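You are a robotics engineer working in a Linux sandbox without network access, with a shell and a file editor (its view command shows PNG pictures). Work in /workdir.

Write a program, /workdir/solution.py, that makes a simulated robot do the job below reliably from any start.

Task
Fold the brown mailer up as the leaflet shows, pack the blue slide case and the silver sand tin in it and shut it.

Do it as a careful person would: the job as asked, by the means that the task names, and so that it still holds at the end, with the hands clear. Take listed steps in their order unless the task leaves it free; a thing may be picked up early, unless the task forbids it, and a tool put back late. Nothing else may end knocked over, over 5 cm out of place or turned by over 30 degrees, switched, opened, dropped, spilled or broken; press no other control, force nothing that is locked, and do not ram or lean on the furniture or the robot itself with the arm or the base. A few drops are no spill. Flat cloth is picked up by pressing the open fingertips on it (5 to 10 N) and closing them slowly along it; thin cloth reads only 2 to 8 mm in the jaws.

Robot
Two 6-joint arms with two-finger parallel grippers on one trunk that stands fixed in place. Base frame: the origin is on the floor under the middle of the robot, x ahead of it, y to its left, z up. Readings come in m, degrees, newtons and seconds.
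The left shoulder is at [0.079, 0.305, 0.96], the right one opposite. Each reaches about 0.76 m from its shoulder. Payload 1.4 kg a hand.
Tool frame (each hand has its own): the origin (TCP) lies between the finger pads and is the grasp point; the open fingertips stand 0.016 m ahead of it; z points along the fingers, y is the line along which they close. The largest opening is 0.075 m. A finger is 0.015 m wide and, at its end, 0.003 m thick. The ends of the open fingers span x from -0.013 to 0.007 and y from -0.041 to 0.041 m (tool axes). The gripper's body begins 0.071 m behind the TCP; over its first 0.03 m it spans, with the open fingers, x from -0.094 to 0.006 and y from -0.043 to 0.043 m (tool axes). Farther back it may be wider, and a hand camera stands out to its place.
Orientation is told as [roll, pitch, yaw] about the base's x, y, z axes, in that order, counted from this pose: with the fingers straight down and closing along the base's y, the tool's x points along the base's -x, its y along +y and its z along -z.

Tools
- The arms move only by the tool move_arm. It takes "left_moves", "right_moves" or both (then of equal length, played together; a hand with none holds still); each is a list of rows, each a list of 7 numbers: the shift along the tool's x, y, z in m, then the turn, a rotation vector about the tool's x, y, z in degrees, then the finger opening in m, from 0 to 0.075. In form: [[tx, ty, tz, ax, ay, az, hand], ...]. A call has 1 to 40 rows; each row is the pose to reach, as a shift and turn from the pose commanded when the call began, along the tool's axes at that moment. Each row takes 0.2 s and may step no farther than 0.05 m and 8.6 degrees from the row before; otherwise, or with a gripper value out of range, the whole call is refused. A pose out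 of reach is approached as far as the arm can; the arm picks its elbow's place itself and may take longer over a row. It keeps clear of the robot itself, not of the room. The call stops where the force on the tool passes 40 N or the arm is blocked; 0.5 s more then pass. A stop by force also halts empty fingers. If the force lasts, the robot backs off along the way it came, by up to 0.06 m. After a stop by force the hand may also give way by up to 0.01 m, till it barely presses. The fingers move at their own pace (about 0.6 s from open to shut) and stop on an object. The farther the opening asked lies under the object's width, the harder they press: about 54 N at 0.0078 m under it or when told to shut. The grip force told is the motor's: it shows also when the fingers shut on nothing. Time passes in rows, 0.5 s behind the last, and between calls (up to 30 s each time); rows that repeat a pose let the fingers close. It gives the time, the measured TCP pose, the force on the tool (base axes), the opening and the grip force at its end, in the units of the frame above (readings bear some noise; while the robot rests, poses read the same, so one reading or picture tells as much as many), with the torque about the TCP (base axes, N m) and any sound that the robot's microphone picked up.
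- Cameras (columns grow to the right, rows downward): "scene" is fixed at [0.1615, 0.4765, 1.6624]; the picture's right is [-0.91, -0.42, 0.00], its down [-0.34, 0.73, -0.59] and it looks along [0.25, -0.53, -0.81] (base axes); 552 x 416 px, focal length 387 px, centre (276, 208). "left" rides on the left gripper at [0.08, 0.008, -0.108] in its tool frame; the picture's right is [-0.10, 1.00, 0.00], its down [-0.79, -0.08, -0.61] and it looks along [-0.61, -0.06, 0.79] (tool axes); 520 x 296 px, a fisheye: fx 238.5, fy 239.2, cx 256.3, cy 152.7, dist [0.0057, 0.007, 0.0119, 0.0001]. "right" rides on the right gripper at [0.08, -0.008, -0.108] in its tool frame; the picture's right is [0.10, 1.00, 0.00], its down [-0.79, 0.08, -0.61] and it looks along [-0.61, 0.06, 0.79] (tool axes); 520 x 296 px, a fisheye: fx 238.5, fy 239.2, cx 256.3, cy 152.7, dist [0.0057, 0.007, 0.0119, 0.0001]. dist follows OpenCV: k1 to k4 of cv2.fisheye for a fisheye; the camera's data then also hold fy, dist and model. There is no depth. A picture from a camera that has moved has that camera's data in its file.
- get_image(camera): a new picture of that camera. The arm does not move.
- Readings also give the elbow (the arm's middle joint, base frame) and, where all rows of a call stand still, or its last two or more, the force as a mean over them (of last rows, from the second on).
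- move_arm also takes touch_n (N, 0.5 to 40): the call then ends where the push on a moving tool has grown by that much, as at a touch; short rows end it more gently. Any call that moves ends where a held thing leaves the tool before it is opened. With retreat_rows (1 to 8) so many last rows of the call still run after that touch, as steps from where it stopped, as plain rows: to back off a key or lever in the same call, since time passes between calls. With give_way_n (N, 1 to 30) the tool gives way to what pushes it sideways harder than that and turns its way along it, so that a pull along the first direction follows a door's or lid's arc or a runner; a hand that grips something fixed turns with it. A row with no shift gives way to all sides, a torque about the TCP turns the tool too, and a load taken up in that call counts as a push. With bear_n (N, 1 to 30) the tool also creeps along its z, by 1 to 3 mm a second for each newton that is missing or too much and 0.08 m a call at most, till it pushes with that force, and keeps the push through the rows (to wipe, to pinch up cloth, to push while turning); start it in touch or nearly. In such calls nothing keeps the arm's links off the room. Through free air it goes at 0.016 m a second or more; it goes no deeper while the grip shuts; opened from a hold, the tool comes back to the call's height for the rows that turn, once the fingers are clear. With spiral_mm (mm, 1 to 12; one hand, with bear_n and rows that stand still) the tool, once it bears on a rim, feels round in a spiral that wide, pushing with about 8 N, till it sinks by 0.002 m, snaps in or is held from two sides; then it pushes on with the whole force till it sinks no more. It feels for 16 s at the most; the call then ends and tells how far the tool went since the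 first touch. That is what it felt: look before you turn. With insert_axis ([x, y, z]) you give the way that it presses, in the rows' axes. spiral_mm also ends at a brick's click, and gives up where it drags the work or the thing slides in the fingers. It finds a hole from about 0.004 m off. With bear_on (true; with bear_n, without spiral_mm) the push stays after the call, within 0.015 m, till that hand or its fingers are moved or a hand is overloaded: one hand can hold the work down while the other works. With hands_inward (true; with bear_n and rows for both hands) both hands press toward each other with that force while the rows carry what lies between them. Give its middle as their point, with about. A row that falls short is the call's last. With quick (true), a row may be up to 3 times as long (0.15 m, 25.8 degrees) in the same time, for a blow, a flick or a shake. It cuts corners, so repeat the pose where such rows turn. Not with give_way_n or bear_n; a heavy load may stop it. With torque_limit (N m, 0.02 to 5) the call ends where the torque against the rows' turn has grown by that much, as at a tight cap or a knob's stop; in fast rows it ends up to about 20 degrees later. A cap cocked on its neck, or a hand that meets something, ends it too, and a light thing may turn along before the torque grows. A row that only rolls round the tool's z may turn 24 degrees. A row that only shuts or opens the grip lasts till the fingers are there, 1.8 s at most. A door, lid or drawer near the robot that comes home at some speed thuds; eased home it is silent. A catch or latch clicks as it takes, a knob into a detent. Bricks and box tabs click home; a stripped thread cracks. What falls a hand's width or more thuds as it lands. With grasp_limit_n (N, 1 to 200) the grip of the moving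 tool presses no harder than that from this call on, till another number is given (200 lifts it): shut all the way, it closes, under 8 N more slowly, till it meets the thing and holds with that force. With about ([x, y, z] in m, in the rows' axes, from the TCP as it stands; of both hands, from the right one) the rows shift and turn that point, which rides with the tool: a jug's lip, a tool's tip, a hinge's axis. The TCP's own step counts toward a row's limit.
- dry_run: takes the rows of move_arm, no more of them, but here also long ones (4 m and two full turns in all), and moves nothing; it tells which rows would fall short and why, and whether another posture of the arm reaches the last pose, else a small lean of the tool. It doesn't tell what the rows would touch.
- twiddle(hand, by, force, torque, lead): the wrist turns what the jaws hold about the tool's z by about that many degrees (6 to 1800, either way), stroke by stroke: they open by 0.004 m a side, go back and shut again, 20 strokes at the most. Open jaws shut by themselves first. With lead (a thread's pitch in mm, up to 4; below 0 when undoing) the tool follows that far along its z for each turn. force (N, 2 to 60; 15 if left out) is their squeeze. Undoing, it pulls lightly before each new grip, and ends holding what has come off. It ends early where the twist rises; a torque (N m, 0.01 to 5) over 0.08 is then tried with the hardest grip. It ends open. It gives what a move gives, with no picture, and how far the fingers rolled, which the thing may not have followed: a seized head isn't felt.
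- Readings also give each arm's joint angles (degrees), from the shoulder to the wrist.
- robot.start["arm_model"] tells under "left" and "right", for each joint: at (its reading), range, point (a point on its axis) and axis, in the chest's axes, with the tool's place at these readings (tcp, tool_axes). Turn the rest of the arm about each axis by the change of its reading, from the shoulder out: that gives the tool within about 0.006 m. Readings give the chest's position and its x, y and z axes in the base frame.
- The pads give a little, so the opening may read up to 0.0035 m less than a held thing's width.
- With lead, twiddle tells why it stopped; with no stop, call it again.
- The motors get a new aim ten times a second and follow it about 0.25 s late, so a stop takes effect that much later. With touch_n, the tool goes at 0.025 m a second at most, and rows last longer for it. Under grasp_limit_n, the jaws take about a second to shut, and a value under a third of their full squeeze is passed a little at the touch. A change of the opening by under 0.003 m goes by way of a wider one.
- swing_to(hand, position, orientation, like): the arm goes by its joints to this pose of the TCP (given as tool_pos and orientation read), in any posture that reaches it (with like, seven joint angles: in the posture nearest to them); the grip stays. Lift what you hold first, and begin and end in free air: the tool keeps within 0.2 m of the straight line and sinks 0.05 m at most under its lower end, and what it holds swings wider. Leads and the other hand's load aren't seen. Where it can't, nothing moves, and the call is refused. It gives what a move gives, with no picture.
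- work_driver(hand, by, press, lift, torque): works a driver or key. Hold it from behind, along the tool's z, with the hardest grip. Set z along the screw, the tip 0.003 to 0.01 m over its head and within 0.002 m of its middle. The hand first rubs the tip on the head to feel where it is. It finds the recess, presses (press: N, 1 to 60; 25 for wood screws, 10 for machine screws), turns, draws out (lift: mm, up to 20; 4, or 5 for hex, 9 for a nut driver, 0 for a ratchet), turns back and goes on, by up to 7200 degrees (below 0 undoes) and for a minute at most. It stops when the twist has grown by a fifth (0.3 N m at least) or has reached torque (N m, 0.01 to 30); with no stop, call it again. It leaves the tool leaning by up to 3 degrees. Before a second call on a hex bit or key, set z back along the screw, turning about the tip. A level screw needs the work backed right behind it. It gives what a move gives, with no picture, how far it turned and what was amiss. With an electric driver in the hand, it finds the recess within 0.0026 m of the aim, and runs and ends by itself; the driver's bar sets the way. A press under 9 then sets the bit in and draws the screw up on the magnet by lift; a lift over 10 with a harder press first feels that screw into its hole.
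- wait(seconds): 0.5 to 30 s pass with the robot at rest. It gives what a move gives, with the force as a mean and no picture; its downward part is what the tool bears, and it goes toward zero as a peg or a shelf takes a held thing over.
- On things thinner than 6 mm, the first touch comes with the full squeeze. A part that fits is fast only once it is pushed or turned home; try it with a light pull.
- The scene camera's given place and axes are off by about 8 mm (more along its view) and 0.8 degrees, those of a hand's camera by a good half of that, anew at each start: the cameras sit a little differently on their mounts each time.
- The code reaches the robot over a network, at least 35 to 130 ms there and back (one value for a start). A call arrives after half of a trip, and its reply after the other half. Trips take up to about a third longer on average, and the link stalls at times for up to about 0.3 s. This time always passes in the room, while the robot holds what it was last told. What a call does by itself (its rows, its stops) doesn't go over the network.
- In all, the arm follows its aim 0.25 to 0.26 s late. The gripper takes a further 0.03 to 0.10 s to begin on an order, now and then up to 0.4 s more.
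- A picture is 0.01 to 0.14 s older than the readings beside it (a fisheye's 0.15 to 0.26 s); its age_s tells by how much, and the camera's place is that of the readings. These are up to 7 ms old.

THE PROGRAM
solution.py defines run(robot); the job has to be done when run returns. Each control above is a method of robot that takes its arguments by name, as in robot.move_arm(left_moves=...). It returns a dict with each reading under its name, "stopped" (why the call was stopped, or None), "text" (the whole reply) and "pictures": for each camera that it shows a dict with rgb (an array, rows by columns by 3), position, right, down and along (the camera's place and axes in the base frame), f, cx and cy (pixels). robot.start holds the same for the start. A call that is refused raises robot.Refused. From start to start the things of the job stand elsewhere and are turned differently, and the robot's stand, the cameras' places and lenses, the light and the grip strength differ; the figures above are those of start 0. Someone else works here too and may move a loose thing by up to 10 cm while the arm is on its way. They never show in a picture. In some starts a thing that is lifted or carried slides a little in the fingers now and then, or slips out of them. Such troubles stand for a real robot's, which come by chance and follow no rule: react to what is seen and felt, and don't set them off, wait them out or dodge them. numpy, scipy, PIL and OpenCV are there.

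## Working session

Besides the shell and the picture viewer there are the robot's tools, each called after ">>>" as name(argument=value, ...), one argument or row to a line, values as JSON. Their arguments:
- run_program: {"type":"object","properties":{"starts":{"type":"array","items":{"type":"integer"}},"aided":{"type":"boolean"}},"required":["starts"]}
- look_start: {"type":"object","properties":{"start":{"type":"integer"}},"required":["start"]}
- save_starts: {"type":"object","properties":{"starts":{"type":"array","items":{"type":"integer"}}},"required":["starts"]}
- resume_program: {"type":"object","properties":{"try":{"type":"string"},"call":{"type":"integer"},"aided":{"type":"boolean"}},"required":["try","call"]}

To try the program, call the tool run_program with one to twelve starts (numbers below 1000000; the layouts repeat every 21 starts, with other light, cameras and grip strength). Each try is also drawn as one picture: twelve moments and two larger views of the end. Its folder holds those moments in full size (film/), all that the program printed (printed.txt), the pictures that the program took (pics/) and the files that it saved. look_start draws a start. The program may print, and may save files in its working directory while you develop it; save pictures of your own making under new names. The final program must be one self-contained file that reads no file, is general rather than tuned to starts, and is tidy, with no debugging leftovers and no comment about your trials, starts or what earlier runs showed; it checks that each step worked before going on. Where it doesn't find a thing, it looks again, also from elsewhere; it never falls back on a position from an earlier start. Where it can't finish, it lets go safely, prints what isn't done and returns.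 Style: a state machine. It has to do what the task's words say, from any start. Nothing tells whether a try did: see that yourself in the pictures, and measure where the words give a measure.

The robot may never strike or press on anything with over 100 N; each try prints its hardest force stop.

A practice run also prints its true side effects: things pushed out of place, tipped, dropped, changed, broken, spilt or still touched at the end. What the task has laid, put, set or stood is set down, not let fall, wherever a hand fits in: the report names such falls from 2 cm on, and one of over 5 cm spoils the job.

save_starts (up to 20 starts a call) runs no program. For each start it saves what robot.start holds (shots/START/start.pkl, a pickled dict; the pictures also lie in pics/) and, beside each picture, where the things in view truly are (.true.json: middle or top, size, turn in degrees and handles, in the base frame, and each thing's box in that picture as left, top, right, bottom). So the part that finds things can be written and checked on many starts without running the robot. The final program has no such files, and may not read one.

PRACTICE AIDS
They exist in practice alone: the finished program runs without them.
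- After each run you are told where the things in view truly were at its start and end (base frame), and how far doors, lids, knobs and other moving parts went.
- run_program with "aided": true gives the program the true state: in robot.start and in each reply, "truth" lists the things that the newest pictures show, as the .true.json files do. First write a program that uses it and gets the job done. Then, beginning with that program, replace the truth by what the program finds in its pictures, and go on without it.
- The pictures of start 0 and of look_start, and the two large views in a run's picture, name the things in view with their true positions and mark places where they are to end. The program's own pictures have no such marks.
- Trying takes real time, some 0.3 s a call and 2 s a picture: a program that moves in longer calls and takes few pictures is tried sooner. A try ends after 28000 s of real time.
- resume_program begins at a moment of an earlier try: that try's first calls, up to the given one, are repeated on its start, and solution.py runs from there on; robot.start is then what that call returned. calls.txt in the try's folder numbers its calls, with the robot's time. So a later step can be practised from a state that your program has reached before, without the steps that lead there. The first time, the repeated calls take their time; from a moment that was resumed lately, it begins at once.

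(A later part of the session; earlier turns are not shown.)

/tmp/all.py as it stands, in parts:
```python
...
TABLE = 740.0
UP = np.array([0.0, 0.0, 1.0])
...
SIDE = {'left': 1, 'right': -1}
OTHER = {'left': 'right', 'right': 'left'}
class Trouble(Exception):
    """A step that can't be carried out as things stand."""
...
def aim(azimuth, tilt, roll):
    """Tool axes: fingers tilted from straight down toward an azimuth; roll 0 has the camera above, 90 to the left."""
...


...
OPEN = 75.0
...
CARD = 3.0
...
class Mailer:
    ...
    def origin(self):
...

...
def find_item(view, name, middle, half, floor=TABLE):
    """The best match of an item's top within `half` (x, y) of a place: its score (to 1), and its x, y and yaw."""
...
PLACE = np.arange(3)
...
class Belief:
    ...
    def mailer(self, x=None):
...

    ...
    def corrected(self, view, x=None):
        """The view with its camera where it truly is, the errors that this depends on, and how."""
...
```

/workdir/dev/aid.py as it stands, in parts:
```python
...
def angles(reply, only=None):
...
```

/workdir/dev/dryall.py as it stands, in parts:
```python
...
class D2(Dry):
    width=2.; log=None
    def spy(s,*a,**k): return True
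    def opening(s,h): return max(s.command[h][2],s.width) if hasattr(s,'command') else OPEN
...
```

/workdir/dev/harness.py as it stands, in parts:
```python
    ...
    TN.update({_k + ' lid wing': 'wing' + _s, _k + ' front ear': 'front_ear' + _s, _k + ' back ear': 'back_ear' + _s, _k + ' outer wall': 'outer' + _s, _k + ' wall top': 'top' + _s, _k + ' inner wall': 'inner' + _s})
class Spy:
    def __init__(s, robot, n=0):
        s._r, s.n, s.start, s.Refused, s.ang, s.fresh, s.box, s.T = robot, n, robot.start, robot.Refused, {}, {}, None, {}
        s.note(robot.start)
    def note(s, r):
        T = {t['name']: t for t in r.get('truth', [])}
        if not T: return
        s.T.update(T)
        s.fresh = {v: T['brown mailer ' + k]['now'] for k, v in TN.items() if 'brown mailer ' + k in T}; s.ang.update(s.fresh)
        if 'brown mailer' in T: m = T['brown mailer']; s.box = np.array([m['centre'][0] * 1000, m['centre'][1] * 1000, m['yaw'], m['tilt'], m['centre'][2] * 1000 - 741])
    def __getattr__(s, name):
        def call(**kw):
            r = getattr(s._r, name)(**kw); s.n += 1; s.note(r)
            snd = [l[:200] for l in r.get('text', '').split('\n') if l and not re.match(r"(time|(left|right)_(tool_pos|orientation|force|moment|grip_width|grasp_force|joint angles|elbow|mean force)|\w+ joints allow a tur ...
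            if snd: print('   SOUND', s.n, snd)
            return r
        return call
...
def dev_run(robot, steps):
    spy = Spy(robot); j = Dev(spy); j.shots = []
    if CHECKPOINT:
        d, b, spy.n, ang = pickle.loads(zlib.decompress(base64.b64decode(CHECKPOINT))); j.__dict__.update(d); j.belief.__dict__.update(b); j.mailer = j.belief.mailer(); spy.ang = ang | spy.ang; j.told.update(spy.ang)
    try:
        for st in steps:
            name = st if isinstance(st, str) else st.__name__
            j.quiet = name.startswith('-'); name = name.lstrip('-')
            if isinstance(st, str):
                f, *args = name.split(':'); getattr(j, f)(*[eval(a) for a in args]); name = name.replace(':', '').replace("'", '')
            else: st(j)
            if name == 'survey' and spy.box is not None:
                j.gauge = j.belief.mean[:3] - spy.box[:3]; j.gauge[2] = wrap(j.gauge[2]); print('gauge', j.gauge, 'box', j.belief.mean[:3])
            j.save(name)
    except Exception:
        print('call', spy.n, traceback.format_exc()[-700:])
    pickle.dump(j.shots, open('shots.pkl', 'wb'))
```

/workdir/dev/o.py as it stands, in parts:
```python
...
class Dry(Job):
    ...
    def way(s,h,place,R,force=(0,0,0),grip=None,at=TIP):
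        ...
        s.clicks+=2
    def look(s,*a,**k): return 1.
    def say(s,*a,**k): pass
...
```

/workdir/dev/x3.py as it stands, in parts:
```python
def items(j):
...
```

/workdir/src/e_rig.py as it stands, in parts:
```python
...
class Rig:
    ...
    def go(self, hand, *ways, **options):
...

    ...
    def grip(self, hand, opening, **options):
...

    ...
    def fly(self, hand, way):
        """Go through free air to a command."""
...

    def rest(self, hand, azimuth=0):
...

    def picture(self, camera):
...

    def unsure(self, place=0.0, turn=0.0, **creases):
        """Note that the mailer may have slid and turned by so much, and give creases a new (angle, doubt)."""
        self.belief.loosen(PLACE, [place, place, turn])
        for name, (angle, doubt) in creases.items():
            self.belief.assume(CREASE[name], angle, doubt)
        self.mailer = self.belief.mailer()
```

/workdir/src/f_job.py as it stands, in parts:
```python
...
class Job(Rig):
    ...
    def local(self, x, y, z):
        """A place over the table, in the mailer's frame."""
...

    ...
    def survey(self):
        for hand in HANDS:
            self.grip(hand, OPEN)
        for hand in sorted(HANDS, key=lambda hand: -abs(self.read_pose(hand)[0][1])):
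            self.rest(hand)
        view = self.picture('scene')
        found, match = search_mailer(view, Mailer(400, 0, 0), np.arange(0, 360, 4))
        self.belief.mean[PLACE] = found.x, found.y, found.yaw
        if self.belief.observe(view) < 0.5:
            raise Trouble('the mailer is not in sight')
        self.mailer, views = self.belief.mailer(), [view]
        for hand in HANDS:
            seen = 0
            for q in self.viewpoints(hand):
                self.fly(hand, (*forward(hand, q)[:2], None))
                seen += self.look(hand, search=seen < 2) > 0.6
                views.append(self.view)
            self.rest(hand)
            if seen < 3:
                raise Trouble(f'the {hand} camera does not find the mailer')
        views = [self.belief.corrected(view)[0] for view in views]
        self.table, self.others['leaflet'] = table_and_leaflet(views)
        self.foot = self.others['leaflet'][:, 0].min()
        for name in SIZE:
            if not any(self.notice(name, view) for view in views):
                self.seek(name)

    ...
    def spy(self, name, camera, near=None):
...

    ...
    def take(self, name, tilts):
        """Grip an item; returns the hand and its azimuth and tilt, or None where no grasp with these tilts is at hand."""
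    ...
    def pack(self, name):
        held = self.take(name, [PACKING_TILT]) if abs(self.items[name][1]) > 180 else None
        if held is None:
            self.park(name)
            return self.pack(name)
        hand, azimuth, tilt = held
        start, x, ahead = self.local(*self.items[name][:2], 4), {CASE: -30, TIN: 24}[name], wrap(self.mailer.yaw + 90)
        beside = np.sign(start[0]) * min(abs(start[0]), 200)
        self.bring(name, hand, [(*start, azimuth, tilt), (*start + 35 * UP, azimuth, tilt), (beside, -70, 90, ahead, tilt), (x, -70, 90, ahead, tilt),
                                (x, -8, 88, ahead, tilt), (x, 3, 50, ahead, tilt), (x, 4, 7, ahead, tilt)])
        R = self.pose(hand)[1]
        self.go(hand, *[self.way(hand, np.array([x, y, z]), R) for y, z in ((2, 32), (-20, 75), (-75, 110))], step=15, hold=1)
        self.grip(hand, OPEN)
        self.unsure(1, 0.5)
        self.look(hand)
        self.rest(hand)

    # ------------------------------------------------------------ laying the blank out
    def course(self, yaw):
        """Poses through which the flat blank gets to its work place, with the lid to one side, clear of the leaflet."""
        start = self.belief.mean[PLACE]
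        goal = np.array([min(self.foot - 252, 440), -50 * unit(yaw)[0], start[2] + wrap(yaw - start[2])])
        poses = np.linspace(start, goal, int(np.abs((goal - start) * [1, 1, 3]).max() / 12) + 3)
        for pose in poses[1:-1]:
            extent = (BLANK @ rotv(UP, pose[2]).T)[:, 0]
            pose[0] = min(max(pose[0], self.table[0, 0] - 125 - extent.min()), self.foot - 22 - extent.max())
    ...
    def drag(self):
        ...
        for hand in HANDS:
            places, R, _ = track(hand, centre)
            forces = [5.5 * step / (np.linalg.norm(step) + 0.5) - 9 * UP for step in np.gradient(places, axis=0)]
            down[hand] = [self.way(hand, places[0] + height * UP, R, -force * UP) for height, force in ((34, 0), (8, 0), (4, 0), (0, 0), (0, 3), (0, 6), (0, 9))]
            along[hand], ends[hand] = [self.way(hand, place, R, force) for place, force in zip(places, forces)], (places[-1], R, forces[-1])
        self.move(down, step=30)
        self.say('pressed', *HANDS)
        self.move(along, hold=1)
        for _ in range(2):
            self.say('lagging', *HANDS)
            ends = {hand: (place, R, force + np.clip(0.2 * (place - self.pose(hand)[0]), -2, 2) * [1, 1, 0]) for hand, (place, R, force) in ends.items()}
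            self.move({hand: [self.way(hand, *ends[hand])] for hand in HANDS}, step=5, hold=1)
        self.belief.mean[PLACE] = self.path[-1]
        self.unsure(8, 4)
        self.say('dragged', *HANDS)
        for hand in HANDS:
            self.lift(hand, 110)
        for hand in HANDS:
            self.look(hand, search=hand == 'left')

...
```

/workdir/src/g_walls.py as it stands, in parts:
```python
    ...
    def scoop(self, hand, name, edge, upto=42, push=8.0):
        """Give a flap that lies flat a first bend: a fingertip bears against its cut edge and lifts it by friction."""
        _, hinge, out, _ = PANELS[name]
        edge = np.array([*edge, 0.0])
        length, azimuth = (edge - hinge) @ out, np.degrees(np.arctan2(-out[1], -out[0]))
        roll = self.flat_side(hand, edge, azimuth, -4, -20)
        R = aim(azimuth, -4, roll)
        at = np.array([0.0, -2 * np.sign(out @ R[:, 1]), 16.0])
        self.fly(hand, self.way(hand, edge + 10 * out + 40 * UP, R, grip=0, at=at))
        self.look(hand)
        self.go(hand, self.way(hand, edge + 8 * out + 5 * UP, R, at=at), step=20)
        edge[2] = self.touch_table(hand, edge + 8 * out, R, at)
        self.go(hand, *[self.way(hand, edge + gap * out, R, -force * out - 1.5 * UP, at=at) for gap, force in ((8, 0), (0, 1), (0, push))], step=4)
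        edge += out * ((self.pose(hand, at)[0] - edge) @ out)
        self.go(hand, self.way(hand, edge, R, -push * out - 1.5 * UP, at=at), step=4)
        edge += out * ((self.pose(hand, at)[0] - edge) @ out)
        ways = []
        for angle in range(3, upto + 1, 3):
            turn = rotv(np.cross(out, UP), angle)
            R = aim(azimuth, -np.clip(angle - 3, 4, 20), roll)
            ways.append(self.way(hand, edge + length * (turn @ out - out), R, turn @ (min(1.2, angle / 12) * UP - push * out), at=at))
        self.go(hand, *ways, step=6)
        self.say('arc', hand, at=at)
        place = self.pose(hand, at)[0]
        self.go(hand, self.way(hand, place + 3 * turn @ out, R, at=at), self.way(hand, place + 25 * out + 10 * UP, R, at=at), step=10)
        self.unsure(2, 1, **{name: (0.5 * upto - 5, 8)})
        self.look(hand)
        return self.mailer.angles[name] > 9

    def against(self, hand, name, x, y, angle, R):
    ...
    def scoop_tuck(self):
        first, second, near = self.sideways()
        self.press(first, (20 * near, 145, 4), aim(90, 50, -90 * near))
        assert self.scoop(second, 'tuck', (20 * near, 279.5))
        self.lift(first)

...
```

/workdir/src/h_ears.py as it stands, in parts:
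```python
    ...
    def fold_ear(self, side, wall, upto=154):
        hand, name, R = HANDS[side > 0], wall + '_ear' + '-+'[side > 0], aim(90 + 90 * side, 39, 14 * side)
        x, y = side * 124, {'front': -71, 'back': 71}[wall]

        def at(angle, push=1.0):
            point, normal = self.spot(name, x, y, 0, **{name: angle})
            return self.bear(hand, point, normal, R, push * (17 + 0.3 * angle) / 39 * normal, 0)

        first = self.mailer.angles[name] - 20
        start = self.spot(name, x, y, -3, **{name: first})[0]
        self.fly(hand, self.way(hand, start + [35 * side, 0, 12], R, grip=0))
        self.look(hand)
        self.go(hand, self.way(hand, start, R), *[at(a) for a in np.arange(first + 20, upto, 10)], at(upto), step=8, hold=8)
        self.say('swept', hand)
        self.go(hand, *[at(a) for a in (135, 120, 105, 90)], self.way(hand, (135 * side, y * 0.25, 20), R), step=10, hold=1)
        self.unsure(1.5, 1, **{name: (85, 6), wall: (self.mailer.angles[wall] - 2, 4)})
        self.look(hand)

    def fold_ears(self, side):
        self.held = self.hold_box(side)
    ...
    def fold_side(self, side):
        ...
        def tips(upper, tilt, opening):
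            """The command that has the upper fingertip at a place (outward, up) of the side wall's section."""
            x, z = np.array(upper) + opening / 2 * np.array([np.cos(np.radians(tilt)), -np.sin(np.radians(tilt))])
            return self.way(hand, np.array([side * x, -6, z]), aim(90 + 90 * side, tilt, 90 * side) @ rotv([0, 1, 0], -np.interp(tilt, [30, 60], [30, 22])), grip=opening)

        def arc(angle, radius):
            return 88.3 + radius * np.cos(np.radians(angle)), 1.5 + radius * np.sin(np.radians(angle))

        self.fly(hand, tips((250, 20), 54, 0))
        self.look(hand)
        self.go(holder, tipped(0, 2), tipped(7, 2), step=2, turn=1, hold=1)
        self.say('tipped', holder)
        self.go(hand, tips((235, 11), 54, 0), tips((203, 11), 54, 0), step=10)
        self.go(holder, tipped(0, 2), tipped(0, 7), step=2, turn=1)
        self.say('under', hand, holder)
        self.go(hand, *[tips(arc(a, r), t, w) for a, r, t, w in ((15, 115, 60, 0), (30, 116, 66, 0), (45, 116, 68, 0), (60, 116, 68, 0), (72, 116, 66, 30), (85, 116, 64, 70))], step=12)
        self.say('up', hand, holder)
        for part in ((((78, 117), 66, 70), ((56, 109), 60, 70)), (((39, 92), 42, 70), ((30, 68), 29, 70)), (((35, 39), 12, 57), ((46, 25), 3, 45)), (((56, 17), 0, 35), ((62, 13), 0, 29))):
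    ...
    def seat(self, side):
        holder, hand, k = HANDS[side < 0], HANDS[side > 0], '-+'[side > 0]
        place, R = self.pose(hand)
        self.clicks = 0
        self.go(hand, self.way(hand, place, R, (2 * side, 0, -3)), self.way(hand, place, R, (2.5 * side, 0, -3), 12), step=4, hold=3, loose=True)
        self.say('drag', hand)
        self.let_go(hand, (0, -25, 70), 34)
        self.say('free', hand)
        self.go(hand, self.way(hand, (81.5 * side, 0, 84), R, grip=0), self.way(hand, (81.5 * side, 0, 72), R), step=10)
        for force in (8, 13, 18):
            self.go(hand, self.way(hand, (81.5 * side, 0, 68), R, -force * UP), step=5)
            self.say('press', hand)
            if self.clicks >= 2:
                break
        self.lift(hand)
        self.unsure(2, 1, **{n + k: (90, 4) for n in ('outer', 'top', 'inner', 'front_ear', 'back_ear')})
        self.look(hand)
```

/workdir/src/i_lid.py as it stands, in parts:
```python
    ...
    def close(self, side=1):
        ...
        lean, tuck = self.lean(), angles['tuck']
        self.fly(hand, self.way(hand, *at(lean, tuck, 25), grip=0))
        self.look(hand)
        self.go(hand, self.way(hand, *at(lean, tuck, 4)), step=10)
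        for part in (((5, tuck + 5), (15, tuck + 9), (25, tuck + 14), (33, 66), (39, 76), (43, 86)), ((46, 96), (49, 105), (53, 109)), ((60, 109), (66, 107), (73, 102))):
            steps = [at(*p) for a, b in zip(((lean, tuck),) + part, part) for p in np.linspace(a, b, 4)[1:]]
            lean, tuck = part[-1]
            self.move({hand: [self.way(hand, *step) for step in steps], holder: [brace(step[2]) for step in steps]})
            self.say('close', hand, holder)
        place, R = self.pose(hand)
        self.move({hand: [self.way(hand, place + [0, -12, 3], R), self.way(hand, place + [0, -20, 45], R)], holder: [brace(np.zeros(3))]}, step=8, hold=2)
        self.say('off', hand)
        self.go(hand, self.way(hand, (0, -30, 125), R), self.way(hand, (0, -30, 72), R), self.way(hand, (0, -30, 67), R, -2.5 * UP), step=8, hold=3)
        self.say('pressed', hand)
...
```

View /workdir/pics/a.png

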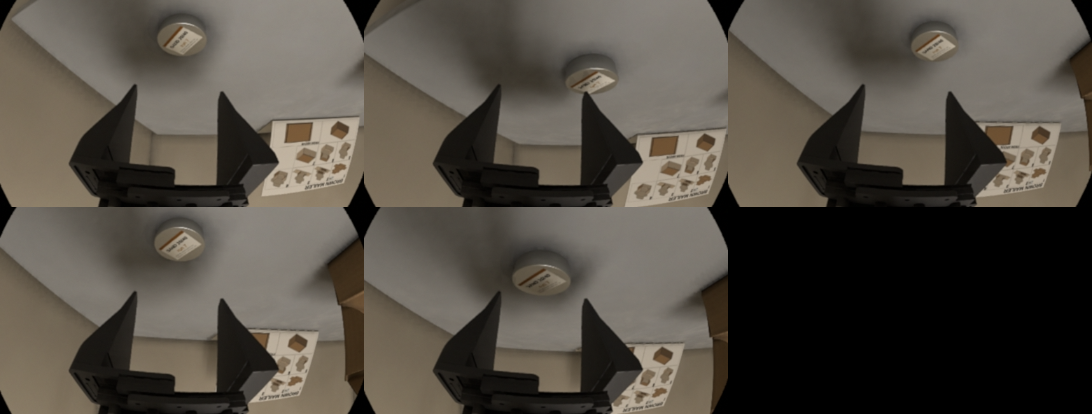

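```bash
cd /workdir
python3 - <<'E'
import re
def sub(f,a,b,n=1):
    s=open(f).read(); assert s.count(a)>=1,(f,a); open(f,'w').write(s.replace(a,b) if n==0 else s.replace(a,b,n))
sub('src/e_rig.py','''    def unsure(self''','''    def see(self, hand):
        """Look before going on; raises Trouble where no camera finds the mailer about where it should be."""
        before = self.belief.mean[PLACE].copy()
        if not any(self.look(camera) > 0.45 for camera in (hand, OTHER[hand], 'scene')):
            raise Trouble('the mailer is not in sight')
        if (np.abs(self.belief.mean[PLACE] - before) > [22, 22, 11]).any():
            raise Trouble('the mailer is not where it was')

    def require(self, **limits):
        """Raise Trouble unless each of these creases is seen bent by at least so much."""
        for name, least in limits.items():
            if self.mailer.angles[name] < least:
                raise Trouble(f'the crease "{name}" stands at only {self.mailer.angles[name]:.0f} degrees')

    def unsure(self''')
for f in ('g_walls','h_ears','i_lid'):
    s=open(f'src/{f}.py').read(); s=s.replace('self.look(','self.see('); open(f'src/{f}.py','w').write(s)
sub('src/g_walls.py',"""        return self.mailer.angles[name] > 9
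""","""        self.require(**{name: 9})
""")
sub('src/g_walls.py','assert self.scoop','self.scoop',0)
sub('src/g_walls.py',"""        edge += out * ((self.pose(hand, at)[0] - edge) @ out)
        self.go(hand, self.way(hand, edge, R, -push * out - 1.5 * UP, at=at), step=4)
        edge += out * ((self.pose(hand, at)[0] - edge) @ out)
""","""        for _ in range(2):
            slip = (self.pose(hand, at)[0] - edge) @ out
            self.say('edge %.1f' % slip, hand, at=at)
            if slip < -12:
                raise Trouble(f'the fingertip finds no hold on the edge of the {name}')
            edge += out * slip
            self.go(hand, self.way(hand, edge, R, -push * out - 1.5 * UP, at=at), step=4)
""")
sub('src/g_walls.py',"""        self.see(first)
        self.see(second)
""","""        self.see(first)
        self.see(second)
        self.require(front=70, back=65)
""")
sub('src/h_ears.py',"""wall: (self.mailer.angles[wall] - 2, 4)})
        self.see(hand)
""","""wall: (self.mailer.angles[wall] - 2, 4)})
        self.see(hand)
        self.require(**{name: 68})
""")
sub('src/h_ears.py',"        self.clicks = 0\n","")
sub('src/h_ears.py',"        self.fly(hand, tips((250, 20), 54, 0))\n","        self.clicks = 0\n        self.fly(hand, tips((250, 20), 54, 0))\n")
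sub('src/h_ears.py',"""'front_ear', 'back_ear')})
        self.see(hand)
""","""'front_ear', 'back_ear')})
        self.see(hand)
        if self.clicks < 2:
            raise Trouble('the tabs of a side wall do not click into their slots')
""")
sub('src/f_job.py',"""        self.grip(hand, OPEN)
        self.unsure(1, 0.5)
        self.look(hand)
        self.rest(hand)
""","""        self.unsure(1, 0.5)
        self.overlook(hand)
        score, pose = find_item(self.belief.corrected(self.view)[0], name, self.mailer.origin[:2], (30, 60), TABLE + CARD)
        self.say('inside %.2f %s' % (score, self.local(*pose[:2], 0)))
        self.rest(hand)

    def overlook(self, hand):
        \"\"\"Look into the box from above a side wall.\"\"\"
        side = -SIDE[hand]
        self.fly(hand, self.way(hand, (65 * side, -12, 115), aim(90 + 90 * side, 0, 180), grip=OPEN))
        self.see(hand)
""")
sub('src/i_lid.py',"""        self.see(hand)
        self.see(holder)
""","""        self.see(hand)
        self.see(holder)
        self.require(**{name: 86})
""")
sub('src/i_lid.py',"""            self.say('close', hand, holder)
""","""            self.say('close', hand, holder)
            self.picture(holder)
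""")
h=open('dev/harness.py').read()
h=h.replace("class Spy:","""import builtins
LOG = open('log.txt', 'w')
def print(*a, **k): builtins.print(*a, **k, file=LOG, flush=True)
class Spy:""")
h=h.replace("""    except Exception:
        print('call', spy.n, traceback.format_exc()[-700:])
""","""        builtins.print('END', spy.n)
    except Exception as e:
        print('call', spy.n, traceback.format_exc()[-900:]); builtins.print('FAIL', name, spy.n, repr(e)[:200])
""")
open('dev/harness.py','w').write(h)
E
sed -i "s/^STEPS=.*/STEPS='lay_out clear scoop_tuck raise_front raise_back turn_box fold_ears:1 hold_back:1 fold_side:1 swap:1 fold_ears:-1 fold_side:-1 swap:-1 pack:TIN pack:CASE fold_wing:1 fold_wing:-1 bend_tuck close'/" dev/dryall.py
sed -i "s/    def look(s,\*a,\*\*k): return 1./    def look(s,*a,**k): return 1.\n    def require(s,**k): pass\n    def picture(s,*a): pass/" dev/o.py
sed -i "s/    def spy(s,\*a,\*\*k): return True/    def spy(s,*a,**k): return True\n    def overlook(s,h):\n        Dry.overlook(s,h); s.view=View(s.robot.start['pictures']['scene'])/" dev/dryall.py
time python3 dev/dryall.py '[0,1,2,3]' '[1]'
echo 'survey lay_out clear scoop_tuck raise_front raise_back turn_box fold_ears:1 hold_back:1 fold_side:1 swap:1 fold_ears:-1 fold_side:-1 swap:-1 pack:TIN pack:CASE fold_wing:1 fold_wing:-1 bend_tuck close' > dev/steps; ./mk "$(cat dev/steps)"
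```

```text
0 100 [ 440.   50. -180.] b(l,14,20) s(r,-27,32) b(l,0,32) |
1 101 [368.  50. 180.] s(r,78,20) s(r,-16,32) b(l,76,32) |
2 102 [ 404.   50. -180.] b(l,-87,0) s(r,-12,32) b(l,0,32) |
3 103 [ 384.   50. -180.] b(l,-104,0) s(r,3,0) s(r,-22,32) b(l,0,32) |
real	0m15.823s
user	0m15.869s
sys	0m0.079s
```

>>> run_program(
  starts=[0,1,2,3],
  aided=true,
)

```text
start 0: the program ran to its end; ended at 451 s after 211 calls; force stops 0; side effects: sample mailer front is still touched; picture: runs/055_start0/film.png
truly, at the start (base frame, m): brown mailer middle [0.432, -0.198, 0.741], turned -131.0 degrees; blue slide case middle [0.522, 0.141, 0.749], turned 14.0 degrees; brown mailer inside top [0.435, -0.2, 0.743], turned -131.0 degrees; silver sand tin middle [0.467, -0.516, 0.749], turned -34.0 degrees; brown mailer right inner wall middle [0.307, -0.34, 0.741], turned to 0.0 degrees (shut 90.0, open 0.0); brown mailer right wall top middle [0.33, -0.314, 0.741], turned to 0.0 degrees (shut 90.0, open 0.0); brown mailer right outer wall middle [0.353, -0.288, 0.741], turned to -0.0 degrees (shut 90.0, open 0.0); brown mailer right back ear middle [0.423, -0.335, 0.741], turned to 0.0 degrees (shut 90.0, open 0.0); brown mailer right front ear middle [0.297, -0.224, 0.741], turned to -0.0 degrees (shut 90.0, open 0.0)
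truly, at the end (base frame, m): brown mailer middle [0.397, 0.005, 0.741], turned -91.0 degrees; blue slide case middle [0.395, 0.4, 0.749], turned -1.0 degrees; brown mailer inside top [0.401, 0.005, 0.743], turned -91.0 degrees; silver sand tin middle [0.467, -0.516, 0.749], turned -34.0 degrees; brown mailer front wall middle [0.343, 0.006, 0.773], turned to 90.0 degrees (shut 90.0, open 0.0); brown mailer left inner wall middle [0.399, 0.103, 0.808], turned to 62.1 degrees (shut 90.0, open 0.0); brown mailer right inner wall middle [0.396, -0.076, 0.774], turned to 89.6 degrees (shut 90.0, open 0.0); brown mailer right wall top middle [0.396, -0.08, 0.805], turned to 89.7 degrees (shut 90.0, open 0.0); brown mailer right outer wall middle [0.396, -0.083, 0.773], turned to 89.5 degrees (shut 90.0, open 0.0); brown mailer left lid wing middle [0.463, 0.104, 0.857], turned to -1.2 degrees (shut 90.0, open 0.0); brown mailer left wall top middle [0.399, 0.132, 0.794], turned to 47.1 degrees (shut 90.0, open 0.0); brown mailer left front ear middle [0.369, 0.092, 0.772], turned to 86.5 degrees (shut 90.0, open 0.0); brown mailer right back ear middle [0.429, -0.081, 0.773], turned to 89.4 degrees (shut 90.0, open 0.0); brown mailer left back ear middle [0.432, 0.092, 0.773], turned to 82.7 degrees (shut 90.0, open 0.0); brown mailer left outer wall middle [0.399, 0.113, 0.766], turned to 51.0 degrees (shut 90.0, open 0.0); brown mailer lid middle [0.461, 0.004, 0.857], turned to -0.6 degrees (shut 90.0, open 0.0)
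truly, parts that move: brown mailer right inner wall turns from 90 (shut) to 0 (open) degrees: 0 at the start, 0 to 107 on the way, 89.6 at the end; brown mailer right wall top turns from 90 (shut) to 0 (open) degrees: 0 at the start, -0.1 to 99.2 on the way, 89.7 at the end; brown mailer right outer wall turns from 90 (shut) to 0 (open) degrees: -0 at the start, -0 to 90.4 on the way, 89.5 at the end; brown mailer right back ear turns from 90 (shut) to 0 (open) degrees: 0 at the start, -4.6 to 152.8 on the way, 89.4 at the end; brown mailer right front ear turns from 90 (shut) to 0 (open) degrees: -0 at the start, -32.2 to 157.5 on the way, 89.5 at the end; brown mailer right lid wing turns from 90 (shut) to 0 (open) degrees: 0 at the start, 0 to 0.4 on the way, 0.4 at the end; brown mailer back wall turns from 90 (shut) to 0 (open) degrees: -0 at the start, -0.2 to 137.8 on the way, 84.1 at the end; brown mailer lid turns from 90 (shut) to 0 (open) degrees: -0 at the start, -2.5 to 10.5 on the way, -0.6 at the end
FAIL fold_side:-1 211 Trouble('the tabs of a side wall do not click into their slots')

start 1: the program ran to its end; ended at 169 s after 72 calls; force stops 0; side effects: none; picture: runs/055_start1/film.png
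truly, at the start (base frame, m): brown mailer middle [0.365, 0.031, 0.741], turned 136.0 degrees; blue slide case middle [0.492, 0.424, 0.749], turned 76.0 degrees; brown mailer inside top [0.362, 0.028, 0.743], turned 136.0 degrees; silver sand tin middle [0.287, -0.224, 0.749], turned -34.0 degrees; brown mailer lid middle [0.247, -0.09, 0.741], turned to -0.0 degrees (shut 90.0, open 0.0); brown mailer back wall middle [0.305, -0.03, 0.741], turned to -0.0 degrees (shut 90.0, open 0.0); brown mailer right lid wing middle [0.175, -0.021, 0.741], turned to 0.0 degrees (shut 90.0, open 0.0); brown mailer right back ear middle [0.228, 0.047, 0.741], turned to 0.0 degrees (shut 90.0, open 0.0); brown mailer left lid wing middle [0.318, -0.16, 0.741], turned to 0.0 degrees (shut 90.0, open 0.0); brown mailer tuck flap middle [0.191, -0.148, 0.741], turned to -0.0 degrees (shut 90.0, open 0.0); brown mailer left back ear middle [0.384, -0.105, 0.741], turned to 0.0 degrees (shut 90.0, open 0.0); brown mailer right outer wall middle [0.279, 0.115, 0.741], turned to -0.0 degrees (shut 90.0, open 0.0); brown mailer right wall top middle [0.254, 0.139, 0.741], turned to 0.0 degrees (shut 90.0, open 0.0); brown mailer right front ear middle [0.346, 0.167, 0.741], turned to -0.0 degrees (shut 90.0, open 0.0); brown mailer right inner wall middle [0.23, 0.163, 0.741], turned to 0.0 degrees (shut 90.0, open 0.0); brown mailer left outer wall middle [0.451, -0.053, 0.741], turned to -0.0 degrees (shut 90.0, open 0.0)
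truly, at the end (base frame, m): brown mailer middle [0.365, 0.031, 0.741], turned 136.0 degrees; blue slide case middle [0.492, 0.424, 0.749], turned 76.0 degrees; brown mailer inside top [0.362, 0.028, 0.743], turned 136.0 degrees; silver sand tin middle [0.287, -0.224, 0.749], turned -34.0 degrees; brown mailer left lid wing middle [0.318, -0.16, 0.741], turned to 0.0 degrees (shut 90.0, open 0.0); brown mailer right front ear middle [0.346, 0.167, 0.741], turned to -0.0 degrees (shut 90.0, open 0.0); brown mailer right inner wall middle [0.23, 0.163, 0.741], turned to 0.0 degrees (shut 90.0, open 0.0); brown mailer right wall top middle [0.254, 0.139, 0.741], turned to 0.0 degrees (shut 90.0, open 0.0); brown mailer tuck flap middle [0.191, -0.148, 0.741], turned to -0.0 degrees (shut 90.0, open 0.0); brown mailer right outer wall middle [0.279, 0.115, 0.741], turned to -0.0 degrees (shut 90.0, open 0.0); brown mailer left back ear middle [0.384, -0.105, 0.741], turned to 0.0 degrees (shut 90.0, open 0.0); brown mailer lid middle [0.247, -0.09, 0.741], turned to -0.0 degrees (shut 90.0, open 0.0); brown mailer front wall middle [0.424, 0.092, 0.741], turned to 0.0 degrees (shut 90.0, open 0.0); brown mailer left inner wall middle [0.501, -0.101, 0.741], turned to 0.0 degrees (shut 90.0, open 0.0); brown mailer right back ear middle [0.228, 0.047, 0.741], turned to 0.0 degrees (shut 90.0, open 0.0); brown mailer left wall top middle [0.476, -0.077, 0.741], turned to 0.0 degrees (shut 90.0, open 0.0)
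truly, parts that move: brown mailer lid turns from 90 (shut) to 0 (open) degrees: -0 at the start, -0 to -0 on the way, -0 at the end; brown mailer back wall turns from 90 (shut) to 0 (open) degrees: -0 at the start, -0 to -0 on the way, -0 at the end; brown mailer right lid wing turns from 90 (shut) to 0 (open) degrees: 0 at the start, 0 to 0 on the way, 0 at the end; brown mailer right back ear turns from 90 (shut) to 0 (open) degrees: 0 at the start, 0 to 0 on the way, 0 at the end; brown mailer left lid wing turns from 90 (shut) to 0 (open) degrees: 0 at the start, 0 to 0 on the way, 0 at the end; brown mailer tuck flap turns from 90 (shut) to 0 (open) degrees: -0 at the start, -0 to -0 on the way, -0 at the end; brown mailer left back ear turns from 90 (shut) to 0 (open) degrees: 0 at the start, 0 to 0 on the way, 0 at the end; brown mailer right outer wall turns from 90 (shut) to 0 (open) degrees: -0 at the start, -0 to -0 on the way, -0 at the end
FAIL lay_out 72 Trouble('the silver sand tin does not come between the fingers')

start 2: the program ran to its end; ended at 106 s after 47 calls; force stops 1, the hardest at 40 N; side effects: sample mailer is still touched; sample mailer back is still touched; picture: runs/055_start2/film.png
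truly, at the start (base frame, m): brown mailer middle [0.392, -0.035, 0.741], turned -120.0 degrees; blue slide case middle [0.324, 0.267, 0.749], turned 93.0 degrees; brown mailer inside top [0.396, -0.037, 0.743], turned -120.0 degrees; silver sand tin middle [0.563, -0.414, 0.749], turned -33.0 degrees; brown mailer front wall middle [0.319, 0.008, 0.741], turned to 0.0 degrees (shut 90.0, open 0.0); brown mailer left front ear middle [0.374, 0.102, 0.741], turned to -0.0 degrees (shut 90.0, open 0.0); brown mailer right front ear middle [0.265, -0.087, 0.741], turned to -0.0 degrees (shut 90.0, open 0.0); brown mailer left outer wall middle [0.453, 0.069, 0.741], turned to -0.0 degrees (shut 90.0, open 0.0); brown mailer left wall top middle [0.47, 0.099, 0.741], turned to 0.0 degrees (shut 90.0, open 0.0); brown mailer left inner wall middle [0.487, 0.129, 0.741], turned to 0.0 degrees (shut 90.0, open 0.0); brown mailer right outer wall middle [0.332, -0.138, 0.741], turned to -0.0 degrees (shut 90.0, open 0.0); brown mailer right wall top middle [0.315, -0.169, 0.741], turned to 0.0 degrees (shut 90.0, open 0.0); brown mailer back wall middle [0.466, -0.078, 0.741], turned to -0.0 degrees (shut 90.0, open 0.0); brown mailer left back ear middle [0.52, 0.017, 0.741], turned to 0.0 degrees (shut 90.0, open 0.0); brown mailer right inner wall middle [0.298, -0.198, 0.741], turned to 0.0 degrees (shut 90.0, open 0.0); brown mailer right back ear middle [0.411, -0.171, 0.741], turned to 0.0 degrees (shut 90.0, open 0.0)
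truly, at the end (base frame, m): brown mailer middle [0.395, -0.032, 0.742], turned -122.0 degrees; brown mailer inside top [0.398, -0.034, 0.743], turned -122.0 degrees; silver sand tin middle [0.563, -0.414, 0.749], turned -33.0 degrees; brown mailer back wall middle [0.468, -0.077, 0.741], turned to -0.0 degrees (shut 90.0, open 0.0); brown mailer front wall middle [0.322, 0.013, 0.742], turned to 0.3 degrees (shut 90.0, open 0.0); brown mailer right back ear middle [0.409, -0.168, 0.742], turned to 0.3 degrees (shut 90.0, open 0.0); brown mailer left front ear middle [0.38, 0.105, 0.742], turned to 0.1 degrees (shut 90.0, open 0.0); brown mailer right lid wing middle [0.486, -0.206, 0.742], turned to 0.3 degrees (shut 90.0, open 0.0); brown mailer lid middle [0.539, -0.121, 0.742], turned to 0.2 degrees (shut 90.0, open 0.0); brown mailer left outer wall middle [0.458, 0.07, 0.742], turned to 0.6 degrees (shut 90.0, open 0.0); brown mailer left wall top middle [0.476, 0.1, 0.742], turned to -0.0 degrees (shut 90.0, open 0.0); brown mailer right outer wall middle [0.332, -0.134, 0.742], turned to 0.1 degrees (shut 90.0, open 0.0); brown mailer tuck flap middle [0.607, -0.163, 0.742], turned to -0.0 degrees (shut 90.0, open 0.0); brown mailer left inner wall middle [0.494, 0.129, 0.743], turned to -0.0 degrees (shut 90.0, open 0.0); brown mailer left back ear middle [0.523, 0.017, 0.742], turned to 0.2 degrees (shut 90.0, open 0.0); brown mailer right wall top middle [0.313, -0.164, 0.742], turned to -0.0 degrees (shut 90.0, open 0.0)
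truly, parts that move: brown mailer front wall turns from 90 (shut) to 0 (open) degrees: 0 at the start, 0 to 0.3 on the way, 0.3 at the end; brown mailer left front ear turns from 90 (shut) to 0 (open) degrees: -0 at the start, -0 to 0.1 on the way, 0.1 at the end; brown mailer right front ear turns from 90 (shut) to 0 (open) degrees: -0 at the start, -0 to -0 on the way, -0 at the end; brown mailer left outer wall turns from 90 (shut) to 0 (open) degrees: -0 at the start, -0 to 0.6 on the way, 0.6 at the end; brown mailer left wall top turns from 90 (shut) to 0 (open) degrees: 0 at the start, 0 to 0 on the way, -0 at the end; brown mailer left inner wall turns from 90 (shut) to 0 (open) degrees: 0 at the start, 0 to 0 on the way, -0 at the end; brown mailer right outer wall turns from 90 (shut) to 0 (open) degrees: -0 at the start, -0 to 0.1 on the way, 0.1 at the end; brown mailer right wall top turns from 90 (shut) to 0 (open) degrees: 0 at the start, 0 to 0 on the way, -0 at the end
FAIL lay_out 47 Trouble('the robot stopped: stopped in row 5 (left hand): the force on the tool passed its limit at 40 N (the readings are from after the stop); the commanded pose is now the measured one')

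start 3: the program ran to its end; ended at 397 s after 187 calls; force stops 0; side effects: sample mailer back is still touched; sample mailer left back ear is still touched; sample mailer flap is still touched; picture: runs/055_start3/film.png
truly, at the start (base frame, m): brown mailer middle [0.31, -0.11, 0.741], turned -145.0 degrees; blue slide case middle [0.287, 0.149, 0.749], turned 76.0 degrees; brown mailer inside top [0.312, -0.114, 0.743], turned -145.0 degrees; silver sand tin middle [0.27, -0.341, 0.749], turned -35.0 degrees; brown mailer front wall middle [0.261, -0.041, 0.741], turned to 0.0 degrees (shut 90.0, open 0.0); brown mailer left front ear middle [0.351, 0.021, 0.741], turned to -0.0 degrees (shut 90.0, open 0.0); brown mailer right front ear middle [0.173, -0.104, 0.741], turned to -0.0 degrees (shut 90.0, open 0.0); brown mailer left outer wall middle [0.408, -0.041, 0.741], turned to -0.0 degrees (shut 90.0, open 0.0); brown mailer left wall top middle [0.437, -0.021, 0.741], turned to 0.0 degrees (shut 90.0, open 0.0); brown mailer right outer wall middle [0.212, -0.179, 0.741], turned to -0.0 degrees (shut 90.0, open 0.0); brown mailer right back ear middle [0.269, -0.242, 0.741], turned to 0.0 degrees (shut 90.0, open 0.0); brown mailer left inner wall middle [0.465, -0.002, 0.741], turned to 0.0 degrees (shut 90.0, open 0.0); brown mailer right lid wing middle [0.325, -0.307, 0.741], turned to 0.0 degrees (shut 90.0, open 0.0); brown mailer back wall middle [0.359, -0.18, 0.741], turned to -0.0 degrees (shut 90.0, open 0.0); brown mailer left back ear middle [0.447, -0.117, 0.741], turned to 0.0 degrees (shut 90.0, open 0.0); brown mailer right wall top middle [0.183, -0.199, 0.741], turned to 0.0 degrees (shut 90.0, open 0.0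)
truly, at the end (base frame, m): brown mailer middle [0.4, 0.005, 0.742], turned -89.0 degrees; blue slide case middle [0.4, 0.402, 0.749], turned -179.0 degrees; brown mailer inside top [0.404, 0.005, 0.743], turned -89.0 degrees; silver sand tin middle [0.408, -0.433, 0.749], turned -23.0 degrees; brown mailer left back ear middle [0.452, 0.115, 0.772], turned to 0.0 degrees (shut 90.0, open 0.0); brown mailer right wall top middle [0.402, -0.08, 0.806], turned to 69.7 degrees (shut 90.0, open 0.0); brown mailer left lid wing middle [0.452, 0.106, 0.857], turned to 0.6 degrees (shut 90.0, open 0.0); brown mailer right lid wing middle [0.456, -0.094, 0.857], turned to 0.4 degrees (shut 90.0, open 0.0); brown mailer left outer wall middle [0.398, 0.125, 0.742], turned to 0.5 degrees (shut 90.0, open 0.0); brown mailer back wall middle [0.454, 0.006, 0.773], turned to 90.1 degrees (shut 90.0, open 0.0); brown mailer right inner wall middle [0.401, -0.076, 0.776], turned to 108.5 degrees (shut 90.0, open 0.0); brown mailer right outer wall middle [0.402, -0.083, 0.773], turned to 89.8 degrees (shut 90.0, open 0.0); brown mailer right front ear middle [0.371, -0.08, 0.772], turned to 89.5 degrees (shut 90.0, open 0.0); brown mailer left wall top middle [0.397, 0.16, 0.742], turned to -0.1 degrees (shut 90.0, open 0.0); brown mailer right back ear middle [0.432, -0.079, 0.772], turned to 89.5 degrees (shut 90.0, open 0.0); brown mailer lid middle [0.454, 0.006, 0.857], turned to -0.1 degrees (shut 90.0, open 0.0)
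truly, parts that move: brown mailer front wall turns from 90 (shut) to 0 (open) degrees: 0 at the start, 0 to 153.1 on the way, 89.5 at the end; brown mailer left front ear turns from 90 (shut) to 0 (open) degrees: -0 at the start, -46.9 to 0.4 on the way, -25.1 at the end; brown mailer right front ear turns from 90 (shut) to 0 (open) degrees: -0 at the start, -46.9 to 157.7 on the way, 89.5 at the end; brown mailer left outer wall turns from 90 (shut) to 0 (open) degrees: -0 at the start, -2.9 to 2.7 on the way, 0.5 at the end; brown mailer left wall top turns from 90 (shut) to 0 (open) degrees: 0 at the start, -0.1 to 4.8 on the way, -0.1 at the end; brown mailer right outer wall turns from 90 (shut) to 0 (open) degrees: -0 at the start, -0 to 90.4 on the way, 89.8 at the end; brown mailer right back ear turns from 90 (shut) to 0 (open) degrees: 0 at the start, -3.7 to 154.8 on the way, 89.5 at the end; brown mailer left inner wall turns from 90 (shut) to 0 (open) degrees: 0 at the start, 0 to 6.1 on the way, 0 at the end
FAIL fold_side:1 187 Trouble('the tabs of a side wall do not click into their slots')
```

```bash
cd /workdir; ls -ld --time-style=full-iso runs/055*; tail -32 runs/055_start1/log.txt | cut -c1-170; echo; tail -22 runs/055_start2/log.txt | cut -c1-170
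```

```text
drwxr-xr-x 4 agent agent 4096 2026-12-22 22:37:04.132258034 +0000 runs/055_start0
drwxr-xr-x 4 agent agent 4096 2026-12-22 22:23:22.871915129 +0000 runs/055_start1
drwxr-xr-x 4 agent agent 4096 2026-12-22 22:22:06.470777518 +0000 runs/055_start2
drwxr-xr-x 4 agent agent 4096 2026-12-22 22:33:40.064248278 +0000 runs/055_start3
38 look right 0.90 box err 0 -1 0.0 
41 look scene 0.61 box err 0 -1 0.0 
43 look left 0.94 box err 0 -1 0.0 
45 look right 0.90 box err 0 -1 0.0 
47 look right 0.91 box err 0 -1 0.0 
50 look scene 0.61 box err 0 -2 0.0 
52 look left 0.93 box err 0 -2 0.0 
54 look right 0.90 box err 0 -2 0.0 
56 look right 0.91 box err 0 -2 0.0 
59 look scene 0.61 box err 0 -2 0.0 
61 look left 0.94 box err 0 -2 0.0 
63 look right 0.89 box err 0 -2 0.0 
65 look right 0.92 box err 0 -2 0.0 
68 look scene 0.62 box err 0 -2 0.0 
70 look left 0.94 box err 0 -2 0.0 
72 look right 0.89 box err 0 -2 0.0 
call 72 Traceback (most recent call last):
  File "solution.py", line 1709, in dev_run
    f, *args = name.split(':'); getattr(j, f)(*[eval(a) for a in args]); name = name.replace(':', '').replace("'", '')
                                ~~~~~~~~~~~~~^^^^^^^^^^^^^^^^^^^^^^^^^^
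  File "solution.py", line 1234, in lay_out
    self.clear()
    ~~~~~~~~~~^^
  File "solution.py", line 1180, in clear
    self.park(name)
    ~~~~~~~~~^^^^^^
  File "solution.py", line 1128, in park
    held = self.take(name, (0, 20, 32, 40))
  File "solution.py", line 1058, in take
    raise Trouble(f'the {name} does not come between the fingers')
<run_path>.Trouble: the silver sand tin does not come between the fingers


31 look left 0.60 box err -0 -0 0.0 
34 took L[-228.7 -211.4    4.3] F[-0.3 -0.2 -2.3] w36.5 | box err -0 -0 0.0 
35 carried L[-377.9 -215.8   21.8] F[ 0.1 -0.1 -2.7] w36.5 | box err -0 -0 0.0 
38 down L[-375.7 -218.3    3.8] F[ 0.4 -0.4 -4.4] w36.5 | box err -0 -0 0.0 
43 look left 0.91 box err -0 -0 0.0 
45 look right 0.95 box err -0 0 0.0 
46 pressed L[-49.5 -53.7   3.8] F[  0.4   0.8 -11.6] w0.0 R[ 49.7 110.6   1.8] F[ 0.1 -0.1 -9.1] w0.0 | box err -0 0 0.0 
   SOUND 47 ['stops so far: 1, the hardest at 40 N', 'stopped in row 5 (left hand): the force on the tool passed its limit at 40 N (the readings are from after the stop);
call 47 Traceback (most recent call last):
  File "solution.py", line 1709, in dev_run
    f, *args = name.split(':'); getattr(j, f)(*[eval(a) for a in args]); name = name.replace(':', '').replace("'", '')
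                                ~~~~~~~~~~~~~^^^^^^^^^^^^^^^^^^^^^^^^^^
  File "solution.py", line 1235, in lay_out
    self.drag()
    ~~~~~~~~~^^
  File "solution.py", line 1214, in drag
    self.move(along, hold=1)
    ~~~~~~~~~^^^^^^^^^^^^^^^
  File "solution.py", line 790, in move
    raise Trouble(f'the robot stopped: {why}')
<run_path>.Trouble: the robot stopped: stopped in row 5 (left hand): the force on the tool passed its limit at 40 N (the readings are from after the stop); the commanded 
```

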